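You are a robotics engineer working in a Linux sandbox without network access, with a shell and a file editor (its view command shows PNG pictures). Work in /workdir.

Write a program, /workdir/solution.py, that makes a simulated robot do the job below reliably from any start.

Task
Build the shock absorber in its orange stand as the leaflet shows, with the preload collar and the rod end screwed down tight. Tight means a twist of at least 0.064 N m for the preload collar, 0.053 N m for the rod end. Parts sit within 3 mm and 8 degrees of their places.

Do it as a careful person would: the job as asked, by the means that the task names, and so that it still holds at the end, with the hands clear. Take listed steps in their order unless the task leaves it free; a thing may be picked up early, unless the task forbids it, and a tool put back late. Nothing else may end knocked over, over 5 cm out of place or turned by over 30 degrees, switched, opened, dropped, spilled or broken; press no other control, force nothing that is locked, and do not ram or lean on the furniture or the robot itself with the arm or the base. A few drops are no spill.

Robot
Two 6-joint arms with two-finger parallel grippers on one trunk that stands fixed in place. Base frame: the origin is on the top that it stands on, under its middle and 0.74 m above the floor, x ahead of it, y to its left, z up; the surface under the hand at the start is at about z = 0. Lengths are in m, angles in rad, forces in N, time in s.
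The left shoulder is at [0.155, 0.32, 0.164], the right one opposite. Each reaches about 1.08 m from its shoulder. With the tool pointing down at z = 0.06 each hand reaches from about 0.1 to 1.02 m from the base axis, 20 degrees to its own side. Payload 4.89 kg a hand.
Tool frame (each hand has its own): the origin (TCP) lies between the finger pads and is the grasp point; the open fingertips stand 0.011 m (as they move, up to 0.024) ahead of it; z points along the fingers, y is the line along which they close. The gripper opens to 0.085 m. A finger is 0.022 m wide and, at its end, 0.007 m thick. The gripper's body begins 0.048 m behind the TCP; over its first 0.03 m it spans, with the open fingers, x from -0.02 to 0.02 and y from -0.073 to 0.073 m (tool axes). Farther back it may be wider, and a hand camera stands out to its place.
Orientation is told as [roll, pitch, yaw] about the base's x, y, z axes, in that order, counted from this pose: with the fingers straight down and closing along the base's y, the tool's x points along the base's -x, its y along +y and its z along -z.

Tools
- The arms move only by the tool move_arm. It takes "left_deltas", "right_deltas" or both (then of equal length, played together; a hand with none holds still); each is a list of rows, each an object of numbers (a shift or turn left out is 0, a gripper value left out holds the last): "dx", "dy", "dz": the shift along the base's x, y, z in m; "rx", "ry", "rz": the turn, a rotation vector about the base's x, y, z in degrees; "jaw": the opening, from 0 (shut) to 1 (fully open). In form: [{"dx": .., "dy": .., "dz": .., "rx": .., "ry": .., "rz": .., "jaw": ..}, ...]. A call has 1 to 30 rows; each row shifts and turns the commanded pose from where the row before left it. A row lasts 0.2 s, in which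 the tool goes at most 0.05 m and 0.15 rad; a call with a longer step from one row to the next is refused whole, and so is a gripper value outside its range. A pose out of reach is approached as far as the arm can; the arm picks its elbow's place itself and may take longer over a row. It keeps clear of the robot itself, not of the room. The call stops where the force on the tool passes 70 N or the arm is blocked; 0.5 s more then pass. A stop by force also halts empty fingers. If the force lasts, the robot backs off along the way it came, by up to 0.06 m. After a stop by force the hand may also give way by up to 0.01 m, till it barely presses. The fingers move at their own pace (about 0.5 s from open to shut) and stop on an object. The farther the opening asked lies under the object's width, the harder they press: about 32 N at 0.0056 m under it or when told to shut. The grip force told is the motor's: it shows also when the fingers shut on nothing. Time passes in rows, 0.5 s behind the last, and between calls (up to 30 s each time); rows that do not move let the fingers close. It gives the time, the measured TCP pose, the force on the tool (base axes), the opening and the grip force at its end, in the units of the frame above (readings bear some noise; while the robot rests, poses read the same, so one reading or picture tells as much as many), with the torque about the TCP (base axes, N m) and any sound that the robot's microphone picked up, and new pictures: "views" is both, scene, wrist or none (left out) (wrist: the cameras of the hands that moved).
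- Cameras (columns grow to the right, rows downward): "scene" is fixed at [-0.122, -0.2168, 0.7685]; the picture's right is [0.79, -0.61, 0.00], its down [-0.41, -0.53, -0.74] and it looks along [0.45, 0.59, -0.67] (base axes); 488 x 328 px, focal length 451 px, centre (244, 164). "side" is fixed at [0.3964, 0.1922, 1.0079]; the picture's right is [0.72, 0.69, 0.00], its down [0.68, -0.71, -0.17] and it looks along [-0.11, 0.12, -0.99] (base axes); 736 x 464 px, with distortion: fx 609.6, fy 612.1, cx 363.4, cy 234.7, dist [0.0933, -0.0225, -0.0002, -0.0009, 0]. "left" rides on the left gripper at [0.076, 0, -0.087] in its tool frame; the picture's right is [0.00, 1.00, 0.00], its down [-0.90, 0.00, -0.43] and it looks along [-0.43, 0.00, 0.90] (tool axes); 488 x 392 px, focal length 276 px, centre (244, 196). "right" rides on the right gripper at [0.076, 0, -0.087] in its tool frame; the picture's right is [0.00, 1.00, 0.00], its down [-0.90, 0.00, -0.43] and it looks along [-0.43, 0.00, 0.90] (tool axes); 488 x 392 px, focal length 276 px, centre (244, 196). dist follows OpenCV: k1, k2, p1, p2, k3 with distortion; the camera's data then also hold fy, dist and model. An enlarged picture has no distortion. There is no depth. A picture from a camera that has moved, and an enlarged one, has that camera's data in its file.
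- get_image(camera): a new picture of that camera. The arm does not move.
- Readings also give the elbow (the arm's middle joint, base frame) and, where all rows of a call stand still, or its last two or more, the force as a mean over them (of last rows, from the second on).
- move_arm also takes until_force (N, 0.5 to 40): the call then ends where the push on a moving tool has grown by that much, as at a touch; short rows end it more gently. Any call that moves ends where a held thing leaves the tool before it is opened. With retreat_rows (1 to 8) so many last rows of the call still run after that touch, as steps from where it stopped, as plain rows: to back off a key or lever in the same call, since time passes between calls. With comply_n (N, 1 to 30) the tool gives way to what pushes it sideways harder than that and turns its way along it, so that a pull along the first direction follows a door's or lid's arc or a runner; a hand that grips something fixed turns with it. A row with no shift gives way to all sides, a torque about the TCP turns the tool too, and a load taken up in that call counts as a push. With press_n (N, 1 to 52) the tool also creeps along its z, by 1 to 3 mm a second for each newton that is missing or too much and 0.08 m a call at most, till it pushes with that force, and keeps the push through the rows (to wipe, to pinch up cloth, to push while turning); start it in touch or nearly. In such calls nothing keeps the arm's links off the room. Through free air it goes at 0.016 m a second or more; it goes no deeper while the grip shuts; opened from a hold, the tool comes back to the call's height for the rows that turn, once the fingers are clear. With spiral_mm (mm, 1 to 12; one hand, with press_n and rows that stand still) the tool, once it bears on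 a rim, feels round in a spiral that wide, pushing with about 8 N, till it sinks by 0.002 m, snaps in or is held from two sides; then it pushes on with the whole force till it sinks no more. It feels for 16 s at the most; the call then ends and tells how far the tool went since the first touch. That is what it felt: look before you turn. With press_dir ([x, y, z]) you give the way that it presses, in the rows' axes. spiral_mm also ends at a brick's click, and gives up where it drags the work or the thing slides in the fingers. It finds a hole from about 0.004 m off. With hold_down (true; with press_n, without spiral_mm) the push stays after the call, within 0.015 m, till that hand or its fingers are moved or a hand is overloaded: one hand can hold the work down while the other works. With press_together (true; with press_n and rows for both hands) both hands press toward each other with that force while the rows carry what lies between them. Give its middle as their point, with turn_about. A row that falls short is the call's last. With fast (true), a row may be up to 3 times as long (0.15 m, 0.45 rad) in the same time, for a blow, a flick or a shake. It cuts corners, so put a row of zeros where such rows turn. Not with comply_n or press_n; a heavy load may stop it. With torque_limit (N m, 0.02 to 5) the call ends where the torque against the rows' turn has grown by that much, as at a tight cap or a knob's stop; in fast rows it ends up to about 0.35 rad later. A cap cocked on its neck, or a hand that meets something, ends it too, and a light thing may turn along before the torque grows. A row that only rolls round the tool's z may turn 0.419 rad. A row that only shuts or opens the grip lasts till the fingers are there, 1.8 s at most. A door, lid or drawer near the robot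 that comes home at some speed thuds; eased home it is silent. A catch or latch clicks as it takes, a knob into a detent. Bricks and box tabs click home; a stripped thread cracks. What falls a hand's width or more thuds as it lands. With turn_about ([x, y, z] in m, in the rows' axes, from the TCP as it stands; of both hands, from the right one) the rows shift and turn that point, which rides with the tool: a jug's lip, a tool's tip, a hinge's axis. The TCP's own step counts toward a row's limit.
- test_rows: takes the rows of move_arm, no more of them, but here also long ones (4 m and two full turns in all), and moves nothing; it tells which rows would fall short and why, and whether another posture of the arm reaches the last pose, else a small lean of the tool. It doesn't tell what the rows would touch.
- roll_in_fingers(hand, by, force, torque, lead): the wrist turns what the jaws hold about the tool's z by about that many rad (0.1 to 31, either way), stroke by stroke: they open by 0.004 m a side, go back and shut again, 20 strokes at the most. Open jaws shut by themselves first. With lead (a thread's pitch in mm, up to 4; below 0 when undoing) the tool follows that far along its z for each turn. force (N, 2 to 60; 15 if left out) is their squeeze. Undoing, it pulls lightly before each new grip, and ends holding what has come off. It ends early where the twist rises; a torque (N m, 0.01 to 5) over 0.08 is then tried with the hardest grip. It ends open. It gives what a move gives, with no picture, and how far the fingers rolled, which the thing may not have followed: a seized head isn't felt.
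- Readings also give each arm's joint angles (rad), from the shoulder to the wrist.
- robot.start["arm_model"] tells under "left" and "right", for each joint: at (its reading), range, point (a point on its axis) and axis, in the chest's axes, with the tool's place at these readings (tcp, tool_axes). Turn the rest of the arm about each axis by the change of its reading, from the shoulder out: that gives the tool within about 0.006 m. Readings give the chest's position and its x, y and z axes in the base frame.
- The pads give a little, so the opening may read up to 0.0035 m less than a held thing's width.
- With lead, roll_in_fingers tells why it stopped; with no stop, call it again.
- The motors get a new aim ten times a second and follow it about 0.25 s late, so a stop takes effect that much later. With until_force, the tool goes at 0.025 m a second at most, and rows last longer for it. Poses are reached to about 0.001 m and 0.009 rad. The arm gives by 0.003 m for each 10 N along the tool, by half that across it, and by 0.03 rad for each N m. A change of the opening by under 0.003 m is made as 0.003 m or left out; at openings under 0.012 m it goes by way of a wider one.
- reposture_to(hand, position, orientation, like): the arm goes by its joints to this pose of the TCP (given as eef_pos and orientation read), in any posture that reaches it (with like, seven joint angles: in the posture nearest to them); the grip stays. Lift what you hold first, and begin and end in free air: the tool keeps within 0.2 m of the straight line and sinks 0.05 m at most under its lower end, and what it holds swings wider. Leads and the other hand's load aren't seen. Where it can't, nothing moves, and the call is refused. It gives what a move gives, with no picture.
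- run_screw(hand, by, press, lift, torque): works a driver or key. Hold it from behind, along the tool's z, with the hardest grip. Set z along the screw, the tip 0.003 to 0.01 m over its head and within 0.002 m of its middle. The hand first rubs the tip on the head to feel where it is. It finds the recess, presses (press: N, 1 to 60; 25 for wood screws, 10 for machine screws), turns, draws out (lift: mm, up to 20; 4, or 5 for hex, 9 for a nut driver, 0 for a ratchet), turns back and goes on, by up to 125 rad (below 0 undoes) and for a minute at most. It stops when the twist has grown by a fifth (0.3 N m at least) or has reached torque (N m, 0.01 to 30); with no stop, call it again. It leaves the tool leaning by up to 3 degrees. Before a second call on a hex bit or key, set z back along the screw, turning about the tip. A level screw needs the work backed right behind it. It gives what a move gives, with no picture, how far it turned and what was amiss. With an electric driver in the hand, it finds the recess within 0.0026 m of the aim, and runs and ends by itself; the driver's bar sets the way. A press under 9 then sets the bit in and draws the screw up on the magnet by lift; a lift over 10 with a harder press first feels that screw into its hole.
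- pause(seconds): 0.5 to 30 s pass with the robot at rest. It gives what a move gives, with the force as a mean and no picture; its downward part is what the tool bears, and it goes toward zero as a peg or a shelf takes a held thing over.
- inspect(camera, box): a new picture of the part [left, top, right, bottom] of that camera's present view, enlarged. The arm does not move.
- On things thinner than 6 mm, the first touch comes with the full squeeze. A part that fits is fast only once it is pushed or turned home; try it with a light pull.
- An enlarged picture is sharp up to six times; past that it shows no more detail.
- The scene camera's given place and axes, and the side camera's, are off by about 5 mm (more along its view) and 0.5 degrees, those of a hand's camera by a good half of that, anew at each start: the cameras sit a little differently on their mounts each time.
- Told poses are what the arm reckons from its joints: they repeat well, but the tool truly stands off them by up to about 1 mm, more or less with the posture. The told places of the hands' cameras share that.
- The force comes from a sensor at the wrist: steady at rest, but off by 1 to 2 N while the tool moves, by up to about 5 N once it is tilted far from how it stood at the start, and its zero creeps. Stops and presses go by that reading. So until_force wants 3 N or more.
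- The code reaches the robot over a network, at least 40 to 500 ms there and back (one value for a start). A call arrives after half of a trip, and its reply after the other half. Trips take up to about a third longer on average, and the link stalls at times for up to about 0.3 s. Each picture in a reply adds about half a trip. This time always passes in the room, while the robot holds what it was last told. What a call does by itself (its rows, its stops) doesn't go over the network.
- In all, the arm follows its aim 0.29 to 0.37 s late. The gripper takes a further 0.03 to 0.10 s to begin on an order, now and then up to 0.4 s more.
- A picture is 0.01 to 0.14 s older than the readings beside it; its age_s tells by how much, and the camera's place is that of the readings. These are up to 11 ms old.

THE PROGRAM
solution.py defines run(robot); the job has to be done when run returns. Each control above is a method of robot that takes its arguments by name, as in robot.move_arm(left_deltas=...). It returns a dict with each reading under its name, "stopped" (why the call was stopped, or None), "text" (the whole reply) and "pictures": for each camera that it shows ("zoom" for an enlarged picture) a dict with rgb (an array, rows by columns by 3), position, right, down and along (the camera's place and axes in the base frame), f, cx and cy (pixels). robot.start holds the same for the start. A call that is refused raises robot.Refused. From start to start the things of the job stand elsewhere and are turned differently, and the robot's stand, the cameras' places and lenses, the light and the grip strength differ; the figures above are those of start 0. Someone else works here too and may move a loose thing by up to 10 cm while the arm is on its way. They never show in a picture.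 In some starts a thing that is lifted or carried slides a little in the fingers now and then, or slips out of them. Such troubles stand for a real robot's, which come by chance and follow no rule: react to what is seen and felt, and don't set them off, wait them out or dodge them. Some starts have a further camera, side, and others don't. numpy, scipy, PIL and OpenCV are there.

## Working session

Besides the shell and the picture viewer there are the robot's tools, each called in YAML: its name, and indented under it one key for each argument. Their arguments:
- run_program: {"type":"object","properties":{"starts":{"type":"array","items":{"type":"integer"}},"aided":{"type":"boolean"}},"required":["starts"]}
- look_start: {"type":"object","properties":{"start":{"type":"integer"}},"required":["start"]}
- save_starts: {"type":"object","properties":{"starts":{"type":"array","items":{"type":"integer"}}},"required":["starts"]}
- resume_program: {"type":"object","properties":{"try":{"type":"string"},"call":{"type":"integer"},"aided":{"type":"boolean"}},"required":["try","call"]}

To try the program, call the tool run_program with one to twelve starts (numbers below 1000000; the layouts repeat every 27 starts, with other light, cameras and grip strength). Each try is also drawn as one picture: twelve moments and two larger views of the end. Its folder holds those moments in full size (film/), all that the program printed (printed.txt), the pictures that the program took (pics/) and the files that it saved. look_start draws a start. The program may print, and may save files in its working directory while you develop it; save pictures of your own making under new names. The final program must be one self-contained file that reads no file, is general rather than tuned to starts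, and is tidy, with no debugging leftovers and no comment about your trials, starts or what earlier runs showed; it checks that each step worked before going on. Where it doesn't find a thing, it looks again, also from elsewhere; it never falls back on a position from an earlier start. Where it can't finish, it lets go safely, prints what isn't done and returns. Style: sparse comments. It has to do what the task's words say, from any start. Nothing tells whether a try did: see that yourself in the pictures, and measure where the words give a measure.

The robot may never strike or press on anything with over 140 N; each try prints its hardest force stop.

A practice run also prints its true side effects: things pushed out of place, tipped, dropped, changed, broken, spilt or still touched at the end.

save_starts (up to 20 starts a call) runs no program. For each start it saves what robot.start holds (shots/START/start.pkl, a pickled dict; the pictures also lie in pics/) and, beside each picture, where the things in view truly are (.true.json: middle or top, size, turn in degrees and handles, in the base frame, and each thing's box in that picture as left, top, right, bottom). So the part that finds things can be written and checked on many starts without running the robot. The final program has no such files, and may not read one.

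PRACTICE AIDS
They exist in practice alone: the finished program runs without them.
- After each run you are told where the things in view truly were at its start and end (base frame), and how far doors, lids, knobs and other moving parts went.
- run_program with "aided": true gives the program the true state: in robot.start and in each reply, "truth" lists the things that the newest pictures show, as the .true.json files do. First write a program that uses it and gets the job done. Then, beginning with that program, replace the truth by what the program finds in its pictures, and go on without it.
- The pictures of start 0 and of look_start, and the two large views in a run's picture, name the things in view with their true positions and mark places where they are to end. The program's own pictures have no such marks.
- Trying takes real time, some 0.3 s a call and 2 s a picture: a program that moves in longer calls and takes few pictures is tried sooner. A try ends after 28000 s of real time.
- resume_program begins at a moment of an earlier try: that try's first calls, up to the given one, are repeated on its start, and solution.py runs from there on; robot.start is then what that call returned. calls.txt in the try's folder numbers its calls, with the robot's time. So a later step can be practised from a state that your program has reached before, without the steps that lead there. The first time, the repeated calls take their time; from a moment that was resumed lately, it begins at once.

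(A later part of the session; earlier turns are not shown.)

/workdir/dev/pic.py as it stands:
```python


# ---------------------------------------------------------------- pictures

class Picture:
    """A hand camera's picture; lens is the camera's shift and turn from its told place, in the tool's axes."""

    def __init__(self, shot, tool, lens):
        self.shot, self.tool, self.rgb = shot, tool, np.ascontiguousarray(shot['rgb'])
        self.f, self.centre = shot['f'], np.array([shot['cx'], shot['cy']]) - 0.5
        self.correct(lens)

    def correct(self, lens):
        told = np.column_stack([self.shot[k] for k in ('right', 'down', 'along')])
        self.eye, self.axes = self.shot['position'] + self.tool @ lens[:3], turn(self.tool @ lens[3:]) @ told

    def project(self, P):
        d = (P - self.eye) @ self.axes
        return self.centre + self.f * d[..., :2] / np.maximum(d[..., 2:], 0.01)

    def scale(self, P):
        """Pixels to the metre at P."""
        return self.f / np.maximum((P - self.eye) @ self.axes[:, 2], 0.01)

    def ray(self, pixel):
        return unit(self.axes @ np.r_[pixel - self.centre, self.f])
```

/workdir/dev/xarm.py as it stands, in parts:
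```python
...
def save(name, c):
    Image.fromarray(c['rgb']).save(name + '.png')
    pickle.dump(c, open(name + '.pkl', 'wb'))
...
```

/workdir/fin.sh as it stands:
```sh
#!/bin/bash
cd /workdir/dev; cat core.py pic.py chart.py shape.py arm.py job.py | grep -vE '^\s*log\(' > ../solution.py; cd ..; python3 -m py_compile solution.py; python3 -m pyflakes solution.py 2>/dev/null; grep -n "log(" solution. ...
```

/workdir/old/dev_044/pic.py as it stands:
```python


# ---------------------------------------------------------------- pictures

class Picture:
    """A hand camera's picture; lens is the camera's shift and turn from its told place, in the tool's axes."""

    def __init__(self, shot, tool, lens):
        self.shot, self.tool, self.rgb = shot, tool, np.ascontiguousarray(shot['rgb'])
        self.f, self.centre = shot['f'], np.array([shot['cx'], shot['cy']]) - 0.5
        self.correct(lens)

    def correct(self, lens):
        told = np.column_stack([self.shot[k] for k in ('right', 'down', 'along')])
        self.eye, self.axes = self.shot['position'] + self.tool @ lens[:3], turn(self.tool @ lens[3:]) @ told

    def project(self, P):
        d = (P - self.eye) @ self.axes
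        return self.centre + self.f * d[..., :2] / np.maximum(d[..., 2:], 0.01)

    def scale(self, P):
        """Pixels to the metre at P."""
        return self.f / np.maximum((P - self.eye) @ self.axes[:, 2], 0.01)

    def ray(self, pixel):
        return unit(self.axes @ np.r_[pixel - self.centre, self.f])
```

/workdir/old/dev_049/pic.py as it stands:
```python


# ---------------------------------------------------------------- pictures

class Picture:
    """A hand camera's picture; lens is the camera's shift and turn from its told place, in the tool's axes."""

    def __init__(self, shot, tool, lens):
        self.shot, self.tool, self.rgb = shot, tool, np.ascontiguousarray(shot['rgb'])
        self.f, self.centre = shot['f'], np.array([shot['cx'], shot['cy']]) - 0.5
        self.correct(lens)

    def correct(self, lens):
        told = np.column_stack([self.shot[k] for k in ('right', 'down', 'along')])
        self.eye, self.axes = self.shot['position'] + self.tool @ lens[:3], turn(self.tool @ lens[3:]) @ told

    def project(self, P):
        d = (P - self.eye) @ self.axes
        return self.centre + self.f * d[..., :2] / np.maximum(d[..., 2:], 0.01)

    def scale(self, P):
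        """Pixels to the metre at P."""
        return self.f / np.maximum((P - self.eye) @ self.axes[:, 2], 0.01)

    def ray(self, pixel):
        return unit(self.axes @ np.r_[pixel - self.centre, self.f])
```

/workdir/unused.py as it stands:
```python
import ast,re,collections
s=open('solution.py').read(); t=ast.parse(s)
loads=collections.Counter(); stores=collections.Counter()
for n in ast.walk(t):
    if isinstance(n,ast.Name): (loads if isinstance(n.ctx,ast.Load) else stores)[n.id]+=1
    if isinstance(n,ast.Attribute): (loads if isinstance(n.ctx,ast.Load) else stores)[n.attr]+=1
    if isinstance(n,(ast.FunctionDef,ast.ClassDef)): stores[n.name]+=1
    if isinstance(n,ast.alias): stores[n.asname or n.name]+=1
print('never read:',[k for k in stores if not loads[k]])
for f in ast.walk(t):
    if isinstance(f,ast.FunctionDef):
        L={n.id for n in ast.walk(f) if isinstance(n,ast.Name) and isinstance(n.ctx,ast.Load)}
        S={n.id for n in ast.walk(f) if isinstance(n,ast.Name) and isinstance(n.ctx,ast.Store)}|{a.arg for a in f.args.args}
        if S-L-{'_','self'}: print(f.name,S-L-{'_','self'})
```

```bash
cd /workdir && ./fin.sh && python3 unused.py; grep -n "experiment\|truth\|open(" solution.py; mkdir -p old/dev_055 && cp dev/{core,pic,chart,shape,arm,job,hook}.py old/dev_055/ && cp solution.py old/dev_055/solution_final.py; md5sum solution.py; grep -n "#" solution.py
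```

```text
 1581  9487 76662 solution.py
never read: ['run', '__init__', '_']
48b5458e32c0190e278cb47ca6315284  solution.py
58:# ---------------------------------------------------------------- kinematics
173:# ---------------------------------------------------------------- solids, as distance functions
313:# ---------------------------------------------------------------- pictures
445:# ---------------------------------------------------------------- shapes
687:    if shape is ROD_END:  # the eye lies flat, on its edge, or is on top
721:# ---------------------------------------------------------------- arms
841:# ---------------------------------------------------------------- the table
912:# ---------------------------------------------------------------- the job
914:TILT = rad(38.6)  # at this tilt the camera stands straight over what the fingers hold
918:TIGHT = 0.09  # N m, with room for the sensor's noise
921:# offset moves the fingers ahead and up from their usual place; end is the tilt for setting the part down again,
922:# or None if it goes on the stack.
966:    # moving about
1004:        # Fingers that open too near the robot make the arm jump: shifts along their line test the room for that.
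1026:    # looking
1148:    # choosing a grasp
1205:    # handling
1284:    # on the stack
1436:            if feeling:  # the pads slip more easily at some angles than at others, so these short swings vary
1464:        ends = self.eye_heading + rad([90, -90]) - rad(2)  # the body turns by that much in its stand
1486:    # the steps
```

run_program:
  starts: [112,113,114,115,116,117,118,119,120,121,122,123]
  aided: false

```text
start 112: the program ran to its end; ended at 796 s after 400 calls; force stops 0; side effects: none; picture: runs/055_start112/film.png
truly, at the start (base frame, m): short spring middle [0.288, -0.125, 0.009], turned 17.0 degrees; spring coupler middle [0.297, 0.099, 0.007], turned 158.0 degrees; bump stop middle [0.32, 0.027, 0.007], turned 12.0 degrees; long spring middle [0.454, -0.064, 0.023], turned 18.0 degrees; spring seat middle [0.494, -0.273, 0.006], turned 164.0 degrees; preload collar middle [0.23, -0.006, 0.006], turned 78.0 degrees; rod end middle [0.214, -0.117, 0.005], turned -66.0 degrees; leaflet middle [0.627, 0.112, 0.133], turned -90.0 degrees; shock body middle [0.3, -0.03, 0.075], turned -90.0 degrees; gearbox cover middle [0.375, -0.478, 0.016], turned -87.0 degrees; leaflet middle [0.619, -0.72, 0.133], turned -90.0 degrees; skate bearing middle [0.276, -0.438, 0.017], turned -90.0 degrees; skate bearing middle [0.276, -0.48, 0.017], turned -90.0 degrees; peg stand middle [0.36, -0.22, 0.009], turned -90.0 degrees; bearing rack middle [0.255, -0.48, 0.009], turned -90.0 degrees
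truly, at the end (base frame, m): short spring middle [0.3, -0.03, 0.058], turned -44.0 degrees; spring coupler middle [0.3, -0.03, 0.07], turned 135.0 degrees; bump stop middle [0.3, -0.03, 0.099], turned -112.0 degrees; long spring middle [0.301, -0.03, 0.096], turned 74.0 degrees; spring seat middle [0.3, -0.03, 0.121], turned 30.0 degrees; preload collar middle [0.3, -0.03, 0.046], turned 144.0 degrees; rod end middle [0.3, -0.03, 0.141], turned -90.0 degrees
The shock absorber is built.

start 113: the program ran to its end; ended at 968 s after 488 calls; force stops 0; side effects: none; picture: runs/055_start113/film.png
truly, at the start (base frame, m): short spring middle [0.437, 0.194, 0.009], turned -42.0 degrees; spring coupler middle [0.189, 0.322, 0.007], turned 16.0 degrees; bump stop middle [0.21, 0.363, 0.007], turned -67.0 degrees; long spring middle [0.237, 0.447, 0.023], turned -147.0 degrees; spring seat middle [0.274, 0.545, 0.006], turned 47.0 degrees; preload collar middle [0.254, 0.306, 0.006], turned -152.0 degrees; rod end middle [0.149, 0.065, 0.005], turned 171.0 degrees; leaflet middle [0.564, 0.465, 0.133], turned -90.0 degrees; shock body middle [0.25, 0.37, 0.075], turned -90.0 degrees; gearbox cover middle [0.325, -0.078, 0.016], turned -87.0 degrees; leaflet middle [0.569, -0.32, 0.133], turned -90.0 degrees; peg stand middle [0.31, 0.18, 0.009], turned -90.0 degrees; skate bearing middle [0.226, -0.038, 0.017], turned -90.0 degrees
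truly, at the end (base frame, m): short spring middle [0.25, 0.37, 0.058], turned 126.0 degrees; spring coupler middle [0.25, 0.37, 0.07], turned 54.0 degrees; bump stop middle [0.25, 0.37, 0.099], turned -35.0 degrees; long spring middle [0.25, 0.37, 0.096], turned -170.0 degrees; spring seat middle [0.25, 0.37, 0.121], turned 73.0 degrees; preload collar middle [0.25, 0.37, 0.046], turned -145.0 degrees; rod end middle [0.25, 0.37, 0.141], turned 90.0 degrees
spring seat: the fingers did not close on it
The shock absorber is built.

start 114: the program ran to its end; ended at 859 s after 494 calls; force stops 0; side effects: none; picture: runs/055_start114/film.png
truly, at the start (base frame, m): short spring middle [0.061, 0.169, 0.009], turned 35.0 degrees; spring coupler middle [0.259, 0.463, 0.007], turned 87.0 degrees; bump stop middle [0.161, 0.077, 0.007], turned 71.0 degrees; long spring middle [0.197, 0.552, 0.023], turned 142.0 degrees; spring seat middle [0.17, 0.262, 0.006], turned 119.0 degrees; preload collar middle [0.255, 0.206, 0.006], turned -15.0 degrees; rod end middle [0.185, 0.388, 0.005], turned 34.0 degrees; leaflet middle [0.509, 0.389, 0.133], turned -89.0 degrees; gearbox cover middle [0.325, -0.128, 0.016], turned -87.0 degrees; shock body middle [0.25, 0.32, 0.075], turned -90.0 degrees; peg stand middle [0.31, 0.13, 0.009], turned -90.0 degrees
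truly, at the end (base frame, m): short spring middle [0.25, 0.32, 0.058], turned -40.0 degrees; spring coupler middle [0.25, 0.32, 0.07], turned 100.0 degrees; bump stop middle [0.25, 0.32, 0.099], turned -3.0 degrees; long spring middle [0.25, 0.32, 0.096], turned 144.0 degrees; spring seat middle [0.25, 0.32, 0.121], turned 113.0 degrees; preload collar middle [0.25, 0.32, 0.046], turned -62.0 degrees; rod end middle [0.25, 0.32, 0.141], turned 90.0 degrees
long spring: the fingers did not close on it
rod end: it slipped out of the fingers
The shock absorber is built.

start 115: the program ran to its end; ended at 960 s after 488 calls; force stops 0; side effects: none; picture: runs/055_start115/film.png
truly, at the start (base frame, m): short spring middle [0.358, 0.087, 0.009], turned -164.0 degrees; spring coupler middle [0.177, 0.311, 0.007], turned -123.0 degrees; bump stop middle [0.215, -0.095, 0.007], turned 143.0 degrees; long spring middle [0.263, 0.315, 0.023], turned -133.0 degrees; spring seat middle [0.315, -0.059, 0.006], turned -30.0 degrees; preload collar middle [0.268, -0.005, 0.006], turned -16.0 degrees; rod end middle [0.387, 0.165, 0.005], turned 155.0 degrees; leaflet middle [0.569, 0.371, 0.133], turned -90.0 degrees; shock body middle [0.3, 0.22, 0.075], turned -90.0 degrees; gearbox cover middle [0.375, -0.228, 0.016], turned -87.0 degrees; peg stand middle [0.36, 0.03, 0.009], turned -90.0 degrees; skate bearing middle [0.276, -0.188, 0.017], turned -90.0 degrees; skate bearing middle [0.276, -0.23, 0.017], turned -90.0 degrees; leaflet middle [0.619, -0.47, 0.133], turned -90.0 degrees; skate bearing middle [0.276, -0.272, 0.017], turned -90.0 degrees; skate bearing middle [0.234, -0.188, 0.017], turned -90.0 degrees
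truly, at the end (base frame, m): short spring middle [0.3, 0.22, 0.058], turned 82.0 degrees; spring coupler middle [0.3, 0.22, 0.07], turned -141.0 degrees; bump stop middle [0.3, 0.22, 0.099], turned 94.0 degrees; long spring middle [0.3, 0.22, 0.096], turned -162.0 degrees; spring seat middle [0.3, 0.22, 0.121], turned -113.0 degrees; preload collar middle [0.3, 0.22, 0.046], turned 71.0 degrees; rod end middle [0.3, 0.22, 0.141], turned -90.0 degrees
preload collar: the fingers did not close on it
short spring: it slipped out of the fingers
rod end: it slipped out of the fingers
rod end: it is no longer where it was seen
The shock absorber is built.

start 116: the program ran to its end; ended at 785 s after 426 calls; force stops 0; side effects: none; picture: runs/055_start116/film.png
truly, at the start (base frame, m): short spring middle [0.348, 0.215, 0.009], turned -26.0 degrees; spring coupler middle [0.234, 0.498, 0.007], turned 132.0 degrees; bump stop middle [0.347, 0.435, 0.007], turned 113.0 degrees; long spring middle [0.158, 0.342, 0.023], turned 94.0 degrees; spring seat middle [0.303, 0.392, 0.006], turned -163.0 degrees; preload collar middle [0.129, 0.177, 0.006], turned 64.0 degrees; rod end middle [0.411, 0.236, 0.005], turned 179.0 degrees; leaflet middle [0.56, 0.359, 0.133], turned -86.0 degrees; peg stand middle [0.31, 0.13, 0.009], turned -90.0 degrees; shock body middle [0.25, 0.32, 0.075], turned -90.0 degrees; gearbox cover middle [0.325, -0.128, 0.016], turned -87.0 degrees; skate bearing middle [0.226, -0.088, 0.017], turned -90.0 degrees; skate bearing middle [0.226, -0.13, 0.017], turned -90.0 degrees; skate bearing middle [0.184, -0.088, 0.017], turned -90.0 degrees; skate bearing middle [0.184, -0.13, 0.017], turned -90.0 degrees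; bearing rack middle [0.205, -0.13, 0.009], turned -90.0 degrees
truly, at the end (base frame, m): short spring middle [0.249, 0.32, 0.058], turned -82.0 degrees; spring coupler middle [0.25, 0.32, 0.07], turned 136.0 degrees; bump stop middle [0.25, 0.32, 0.099], turned 125.0 degrees; long spring middle [0.25, 0.32, 0.096], turned 77.0 degrees; spring seat middle [0.25, 0.32, 0.121], turned -173.0 degrees; preload collar middle [0.25, 0.32, 0.046], turned -13.0 degrees; rod end middle [0.25, 0.32, 0.141], turned 90.0 degrees
The shock absorber is built.

start 117: the program ran to its end; ended at 897 s after 493 calls; force stops 0; side effects: none; picture: runs/055_start117/film.png
truly, at the start (base frame, m): short spring middle [0.279, -0.045, 0.009], turned 43.0 degrees; spring coupler middle [0.241, 0.072, 0.007], turned 107.0 degrees; bump stop middle [0.27, 0.409, 0.007], turned 66.0 degrees; long spring middle [0.24, 0.327, 0.023], turned -89.0 degrees; spring seat middle [0.419, -0.001, 0.006], turned -136.0 degrees; preload collar middle [0.245, 0.142, 0.006], turned 125.0 degrees; rod end middle [0.146, 0.211, 0.005], turned -39.0 degrees; peg stand middle [0.31, 0.03, 0.009], turned -90.0 degrees; shock body middle [0.25, 0.22, 0.075], turned -90.0 degrees; leaflet middle [0.459, 0.379, 0.133], turned -97.0 degrees
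truly, at the end (base frame, m): short spring middle [0.25, 0.22, 0.058], turned -31.0 degrees; spring coupler middle [0.249, 0.22, 0.07], turned 40.0 degrees; bump stop middle [0.25, 0.22, 0.099], turned 83.0 degrees; long spring middle [0.249, 0.22, 0.096], turned 170.0 degrees; spring seat middle [0.25, 0.22, 0.121], turned 91.0 degrees; preload collar middle [0.25, 0.22, 0.046], turned 82.0 degrees; rod end middle [0.25, 0.22, 0.141], turned 91.0 degrees
spring seat: it slipped out of the fingers
The shock absorber is built.

start 118: the program ran to its end; ended at 784 s after 426 calls; force stops 0; side effects: none; picture: runs/055_start118/film.png
truly, at the start (base frame, m): short spring middle [0.149, 0.066, 0.009], turned -27.0 degrees; spring coupler middle [0.413, 0.206, 0.007], turned 133.0 degrees; bump stop middle [0.385, 0.102, 0.007], turned -18.0 degrees; long spring middle [0.32, 0.253, 0.023], turned 123.0 degrees; spring seat middle [0.17, 0.148, 0.006], turned -174.0 degrees; preload collar middle [0.246, 0.198, 0.006], turned -141.0 degrees; rod end middle [0.177, 0.265, 0.005], turned 15.0 degrees; shock body middle [0.3, 0.17, 0.075], turned -90.0 degrees; peg stand middle [0.36, -0.02, 0.009], turned -90.0 degrees; leaflet middle [0.613, 0.253, 0.133], turned -85.0 degrees; skate bearing middle [0.276, -0.238, 0.017], turned -90.0 degrees; gearbox cover middle [0.375, -0.278, 0.016], turned -87.0 degrees; skate bearing middle [0.234, -0.238, 0.017], turned -90.0 degrees
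truly, at the end (base frame, m): short spring middle [0.3, 0.17, 0.058], turned -63.0 degrees; spring coupler middle [0.3, 0.17, 0.07], turned 90.0 degrees; bump stop middle [0.3, 0.17, 0.099], turned 4.0 degrees; long spring middle [0.301, 0.169, 0.096], turned 166.0 degrees; spring seat middle [0.3, 0.17, 0.121], turned -179.0 degrees; preload collar middle [0.3, 0.17, 0.046], turned 122.0 degrees; rod end middle [0.3, 0.17, 0.141], turned -90.0 degrees
spring coupler: the fingers did not close on it
The shock absorber is built.

start 119: the program ran to its end; ended at 846 s after 404 calls; force stops 0; side effects: none; picture: runs/055_start119/film.png
truly, at the start (base frame, m): short spring middle [0.227, 0.273, 0.009], turned -97.0 degrees; spring coupler middle [0.26, 0.135, 0.007], turned -51.0 degrees; bump stop middle [0.174, 0.345, 0.007], turned -81.0 degrees; long spring middle [0.415, 0.341, 0.023], turned 126.0 degrees; spring seat middle [0.262, 0.35, 0.006], turned -73.0 degrees; preload collar middle [0.441, 0.239, 0.006], turned -164.0 degrees; rod end middle [0.151, 0.196, 0.005], turned 10.0 degrees; peg stand middle [0.36, 0.08, 0.009], turned -90.0 degrees; shock body middle [0.3, 0.27, 0.075], turned -90.0 degrees; leaflet middle [0.615, 0.379, 0.133], turned -93.0 degrees; gearbox cover middle [0.375, -0.178, 0.016], turned -87.0 degrees; skate bearing middle [0.276, -0.138, 0.017], turned -90.0 degrees; skate bearing middle [0.234, -0.138, 0.017], turned -90.0 degrees; skate bearing middle [0.276, -0.18, 0.017], turned -90.0 degrees
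truly, at the end (base frame, m): short spring middle [0.3, 0.27, 0.058], turned -42.0 degrees; spring coupler middle [0.301, 0.27, 0.07], turned -118.0 degrees; bump stop middle [0.3, 0.27, 0.099], turned -63.0 degrees; long spring middle [0.301, 0.27, 0.096], turned 129.0 degrees; spring seat middle [0.3, 0.27, 0.121], turned -131.0 degrees; preload collar middle [0.3, 0.27, 0.046], turned -161.0 degrees; rod end middle [0.3, 0.27, 0.141], turned 90.0 degrees
The shock absorber is built.

start 120: the program ran to its end; ended at 933 s after 404 calls; force stops 0; side effects: none; picture: runs/055_start120/film.png
truly, at the start (base frame, m): short spring middle [0.227, 0.208, 0.009], turned -21.0 degrees; spring coupler middle [0.379, 0.352, 0.007], turned -154.0 degrees; bump stop middle [0.226, 0.461, 0.007], turned 163.0 degrees; long spring middle [0.382, 0.401, 0.023], turned 82.0 degrees; spring seat middle [0.411, 0.234, 0.006], turned 78.0 degrees; preload collar middle [0.363, 0.175, 0.006], turned 114.0 degrees; rod end middle [0.349, -0.023, 0.005], turned 81.0 degrees; peg stand middle [0.36, 0.08, 0.009], turned -90.0 degrees; shock body middle [0.3, 0.27, 0.075], turned -90.0 degrees; skate bearing middle [0.276, -0.138, 0.017], turned -90.0 degrees; gearbox cover middle [0.375, -0.178, 0.016], turned -87.0 degrees; skate bearing middle [0.234, -0.138, 0.017], turned -90.0 degrees; skate bearing middle [0.276, -0.18, 0.017], turned -90.0 degrees; skate bearing middle [0.234, -0.18, 0.017], turned -90.0 degrees; bearing rack middle [0.255, -0.18, 0.009], turned -90.0 degrees; skate bearing middle [0.276, -0.222, 0.017], turned -90.0 degrees
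truly, at the end (base frame, m): short spring middle [0.3, 0.27, 0.058], turned -31.0 degrees; spring coupler middle [0.3, 0.269, 0.07], turned -150.0 degrees; bump stop middle [0.3, 0.27, 0.099], turned -158.0 degrees; long spring middle [0.301, 0.269, 0.096], turned 104.0 degrees; spring seat middle [0.3, 0.27, 0.121], turned 81.0 degrees; preload collar middle [0.3, 0.27, 0.046], turned 97.0 degrees; rod end middle [0.3, 0.27, 0.141], turned -90.0 degrees
The shock absorber is built.

start 121: the program ran to its end; ended at 774 s after 390 calls; force stops 0; side effects: none; picture: runs/055_start121/film.png
truly, at the start (base frame, m): short spring middle [0.088, -0.049, 0.009], turned -168.0 degrees; spring coupler middle [0.246, 0.141, 0.007], turned -67.0 degrees; bump stop middle [0.348, -0.028, 0.007], turned -76.0 degrees; long spring middle [0.137, 0.079, 0.023], turned -168.0 degrees; spring seat middle [0.165, 0.218, 0.006], turned -135.0 degrees; preload collar middle [0.37, 0.253, 0.006], turned 168.0 degrees; rod end middle [0.239, 0.262, 0.01], turned 20.0 degrees; leaflet middle [0.526, 0.393, 0.133], turned -88.0 degrees; peg stand middle [0.31, 0.03, 0.009], turned -90.0 degrees; shock body middle [0.25, 0.22, 0.075], turned -90.0 degrees; gearbox cover middle [0.325, -0.228, 0.016], turned -87.0 degrees; skate bearing middle [0.226, -0.188, 0.017], turned -90.0 degrees; skate bearing middle [0.184, -0.188, 0.017], turned -90.0 degrees; skate bearing middle [0.226, -0.23, 0.017], turned -90.0 degrees
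truly, at the end (base frame, m): short spring middle [0.25, 0.22, 0.058], turned -148.0 degrees; spring coupler middle [0.25, 0.22, 0.07], turned -59.0 degrees; bump stop middle [0.25, 0.22, 0.099], turned -102.0 degrees; long spring middle [0.25, 0.22, 0.096], turned 120.0 degrees; spring seat middle [0.25, 0.22, 0.121], turned 67.0 degrees; preload collar middle [0.25, 0.22, 0.046], turned 31.0 degrees; rod end middle [0.25, 0.22, 0.141], turned 91.0 degrees
The shock absorber is built.

start 122: the program ran to its end; ended at 855 s after 409 calls; force stops 0; side effects: none; picture: runs/055_start122/film.png
truly, at the start (base frame, m): short spring middle [0.402, -0.402, 0.009], turned 79.0 degrees; spring coupler middle [0.356, -0.1, 0.007], turned 110.0 degrees; bump stop middle [0.263, -0.165, 0.007], turned -80.0 degrees; long spring middle [0.101, -0.186, 0.023], turned -158.0 degrees; spring seat middle [0.343, 0.091, 0.006], turned 137.0 degrees; preload collar middle [0.158, -0.031, 0.006], turned -155.0 degrees; rod end middle [0.241, -0.132, 0.005], turned 86.0 degrees; leaflet middle [0.569, -0.139, 0.133], turned -106.0 degrees; gearbox cover middle [0.375, -0.578, 0.016], turned -87.0 degrees; skate bearing middle [0.276, -0.538, 0.017], turned -90.0 degrees; skate bearing middle [0.276, -0.58, 0.017], turned -90.0 degrees; skate bearing middle [0.276, -0.622, 0.017], turned -90.0 degrees; shock body middle [0.3, -0.13, 0.075], turned -90.0 degrees; skate bearing middle [0.234, -0.538, 0.017], turned -90.0 degrees; bearing rack middle [0.255, -0.58, 0.009], turned -90.0 degrees; skate bearing middle [0.234, -0.58, 0.017], turned -90.0 degrees
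truly, at the end (base frame, m): short spring middle [0.3, -0.13, 0.058], turned -122.0 degrees; spring coupler middle [0.3, -0.13, 0.07], turned 99.0 degrees; bump stop middle [0.3, -0.13, 0.099], turned -143.0 degrees; long spring middle [0.3, -0.13, 0.096], turned -159.0 degrees; spring seat middle [0.3, -0.13, 0.121], turned 139.0 degrees; preload collar middle [0.3, -0.13, 0.046], turned -149.0 degrees; rod end middle [0.3, -0.13, 0.141], turned -90.0 degrees
bump stop: it slipped out of the fingers
The shock absorber is built.

start 123: the program ran to its end; ended at 852 s after 420 calls; force stops 0; side effects: none; picture: runs/055_start123/film.png
truly, at the start (base frame, m): short spring middle [0.373, 0.183, 0.009], turned 115.0 degrees; spring coupler middle [0.203, 0.414, 0.007], turned 5.0 degrees; long spring middle [0.422, 0.457, 0.023], turned 160.0 degrees; spring seat middle [0.332, 0.262, 0.006], turned -39.0 degrees; preload collar middle [0.255, 0.476, 0.006], turned 28.0 degrees; rod end middle [0.278, 0.058, 0.005], turned 3.0 degrees; leaflet middle [0.561, 0.386, 0.133], turned -91.0 degrees; shock body middle [0.25, 0.32, 0.075], turned -90.0 degrees; peg stand middle [0.31, 0.13, 0.009], turned -90.0 degrees; gearbox cover middle [0.325, -0.128, 0.016], turned -87.0 degrees; skate bearing middle [0.226, -0.088, 0.017], turned -90.0 degrees; skate bearing middle [0.226, -0.13, 0.017], turned -90.0 degrees; skate bearing middle [0.184, -0.088, 0.017], turned -90.0 degrees
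truly, at the end (base frame, m): short spring middle [0.25, 0.32, 0.058], turned -12.0 degrees; spring coupler middle [0.25, 0.32, 0.07], turned -42.0 degrees; bump stop middle [0.25, 0.32, 0.099], turned 58.0 degrees; long spring middle [0.25, 0.32, 0.096], turned -148.0 degrees; spring seat middle [0.25, 0.32, 0.121], turned -57.0 degrees; preload collar middle [0.25, 0.32, 0.046], turned 40.0 degrees; rod end middle [0.25, 0.32, 0.141], turned 90.0 degrees
short spring: it slipped out of the fingers
The shock absorber is built.
```

View /workdir/runs/055_start115/film.png

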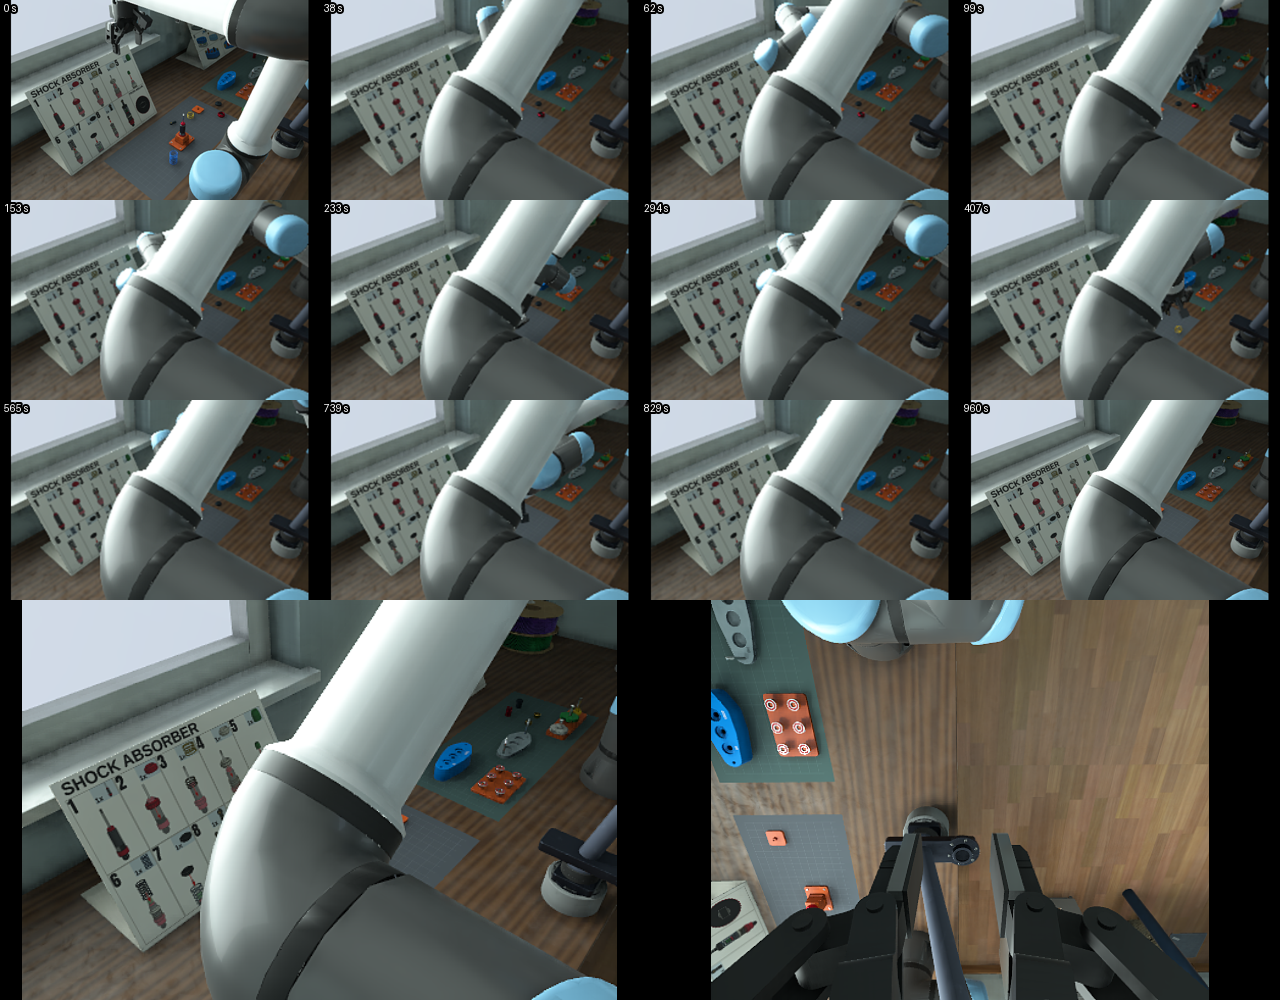

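```bash
cd /workdir; ls runs/055_start115 runs/055_start115/film; tail -30 runs/055_start115/calls.txt | cut -c1-260; cat runs/055_start115/printed.txt
```

```text
runs/055_start115:
calls.txt
film
film.png
pics
printed.txt
solution.py

runs/055_start115/film:
00_0s.png
01_38s.png
02_62s.png
03_99s.png
04_153s.png
05_233s.png
06_294s.png
07_407s.png
08_565s.png
09_739s.png
10_829s.png
11_960s.png
459 875.9 s move_arm
460 877.5 s move_arm
461 882.9 s move_arm
462 884.1 s move_arm
463 889.5 s move_arm
464 890.7 s move_arm
465 896.2 s move_arm
466 897.4 s move_arm
467 902.8 s move_arm
468 904.0 s move_arm
469 909.5 s move_arm
470 910.7 s move_arm
471 916.1 s move_arm
472 917.4 s move_arm
473 922.8 s move_arm
474 924.0 s move_arm
475 929.4 s move_arm
476 930.6 s move_arm
477 936.1 s move_arm
478 937.3 s move_arm
479 942.7 s move_arm
480 944.0 s move_arm
481 945.4 s move_arm
482 945.6 s test_rows
483 948.8 s move_arm
484 949.0 s inspect
485 950.5 s move_arm
486 950.9 s test_rows
487 957.8 s move_arm
488 959.8 s move_arm
preload collar: the fingers did not close on it
short spring: it slipped out of the fingers
rod end: it slipped out of the fingers
rod end: it is no longer where it was seen
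The shock absorber is built.
```

```bash
cd /workdir && ls runs/055_start115/pics | tail -4; python3 - <<'E'
import glob
from PIL import Image, ImageDraw
W,H=400,322
M=Image.new('RGB',(W*4,H*3))
for i,s in enumerate(range(112,124)):
    f=sorted(glob.glob(f'runs/055_start{s}/pics/*.png'))[-1]
    im=Image.open(f).convert('RGB').resize((W,H)); ImageDraw.Draw(im).text((4,4),str(s),fill=(255,255,0))
    M.paste(im,(i%4*W,i//4*H))
M.save('m.png')
E
grep -h "^.*collar [0-9]\|rod end [0-9]" runs/052_start*/log.txt | awk '{print}' | tail -40
```

```text
472_zoom.json
472_zoom.png
537_zoom.json
537_zoom.png
417   826 rod end 4.42 0.01
421   839 rod end 4.92 0.01
425   853 rod end 5.42 0.01
429   867 rod end 5.92 0.03
433   881 rod end 6.42 0.19
 74   126 collar 0.28 False 100.0 0.1 0.02
 78   137 collar 0.55 False 100.0 0.0 0.01
 82   150 collar 0.83 False 100.0 0.1 0.01
 86   160 collar 1.03 True 70.0 0.1 0.0
 90   168 collar 1.11 False 30.0 0.1 0.02
 94   178 collar 1.39 False 100.0 0.1 0.01
 98   191 collar 1.67 False 100.0 0.1 0.03
102   203 collar 1.94 False 100.0 0.0 0.02
106   215 collar 2.19 True 89.0 0.2 -0.01
110   223 collar 2.25 False 23.0 0.1 0.0
114   232 collar 2.53 False 100.0 0.0 0.01
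118   244 collar 2.81 False 100.0 0.0 0.0
122   256 collar 3.08 True 99.0 0.1 0.01
126   265 collar 3.13 False 19.0 0.1 0.03
130   274 collar 3.36 True 82.0 0.0 0.0
134   282 collar 3.41 False 18.0 0.1 0.01
138   292 collar 3.69 False 100.0 0.0 0.01
142   305 collar 3.97 True 99.0 0.1 -0.02
146   313 collar 4.06 False 34.0 0.1 0.09
150   320 collar 4.16 False 36.0 0.0 0.06
154   329 collar 4.25 False 30.0 0.0 0.18
158   337 collar 4.34 False 32.0 0.1 0.16
361   674 rod end 0.42 0.01
365   687 rod end 0.92 0.0
369   701 rod end 1.42 0.0
373   715 rod end 1.92 0.01
377   729 rod end 2.42 0.02
381   742 rod end 2.92 0.01
385   756 rod end 3.42 0.01
389   770 rod end 3.92 0.0
393   783 rod end 4.42 0.02
397   797 rod end 4.92 0.01
401   810 rod end 5.42 0.02
405   824 rod end 5.92 0.03
409   838 rod end 6.42 0.19
```

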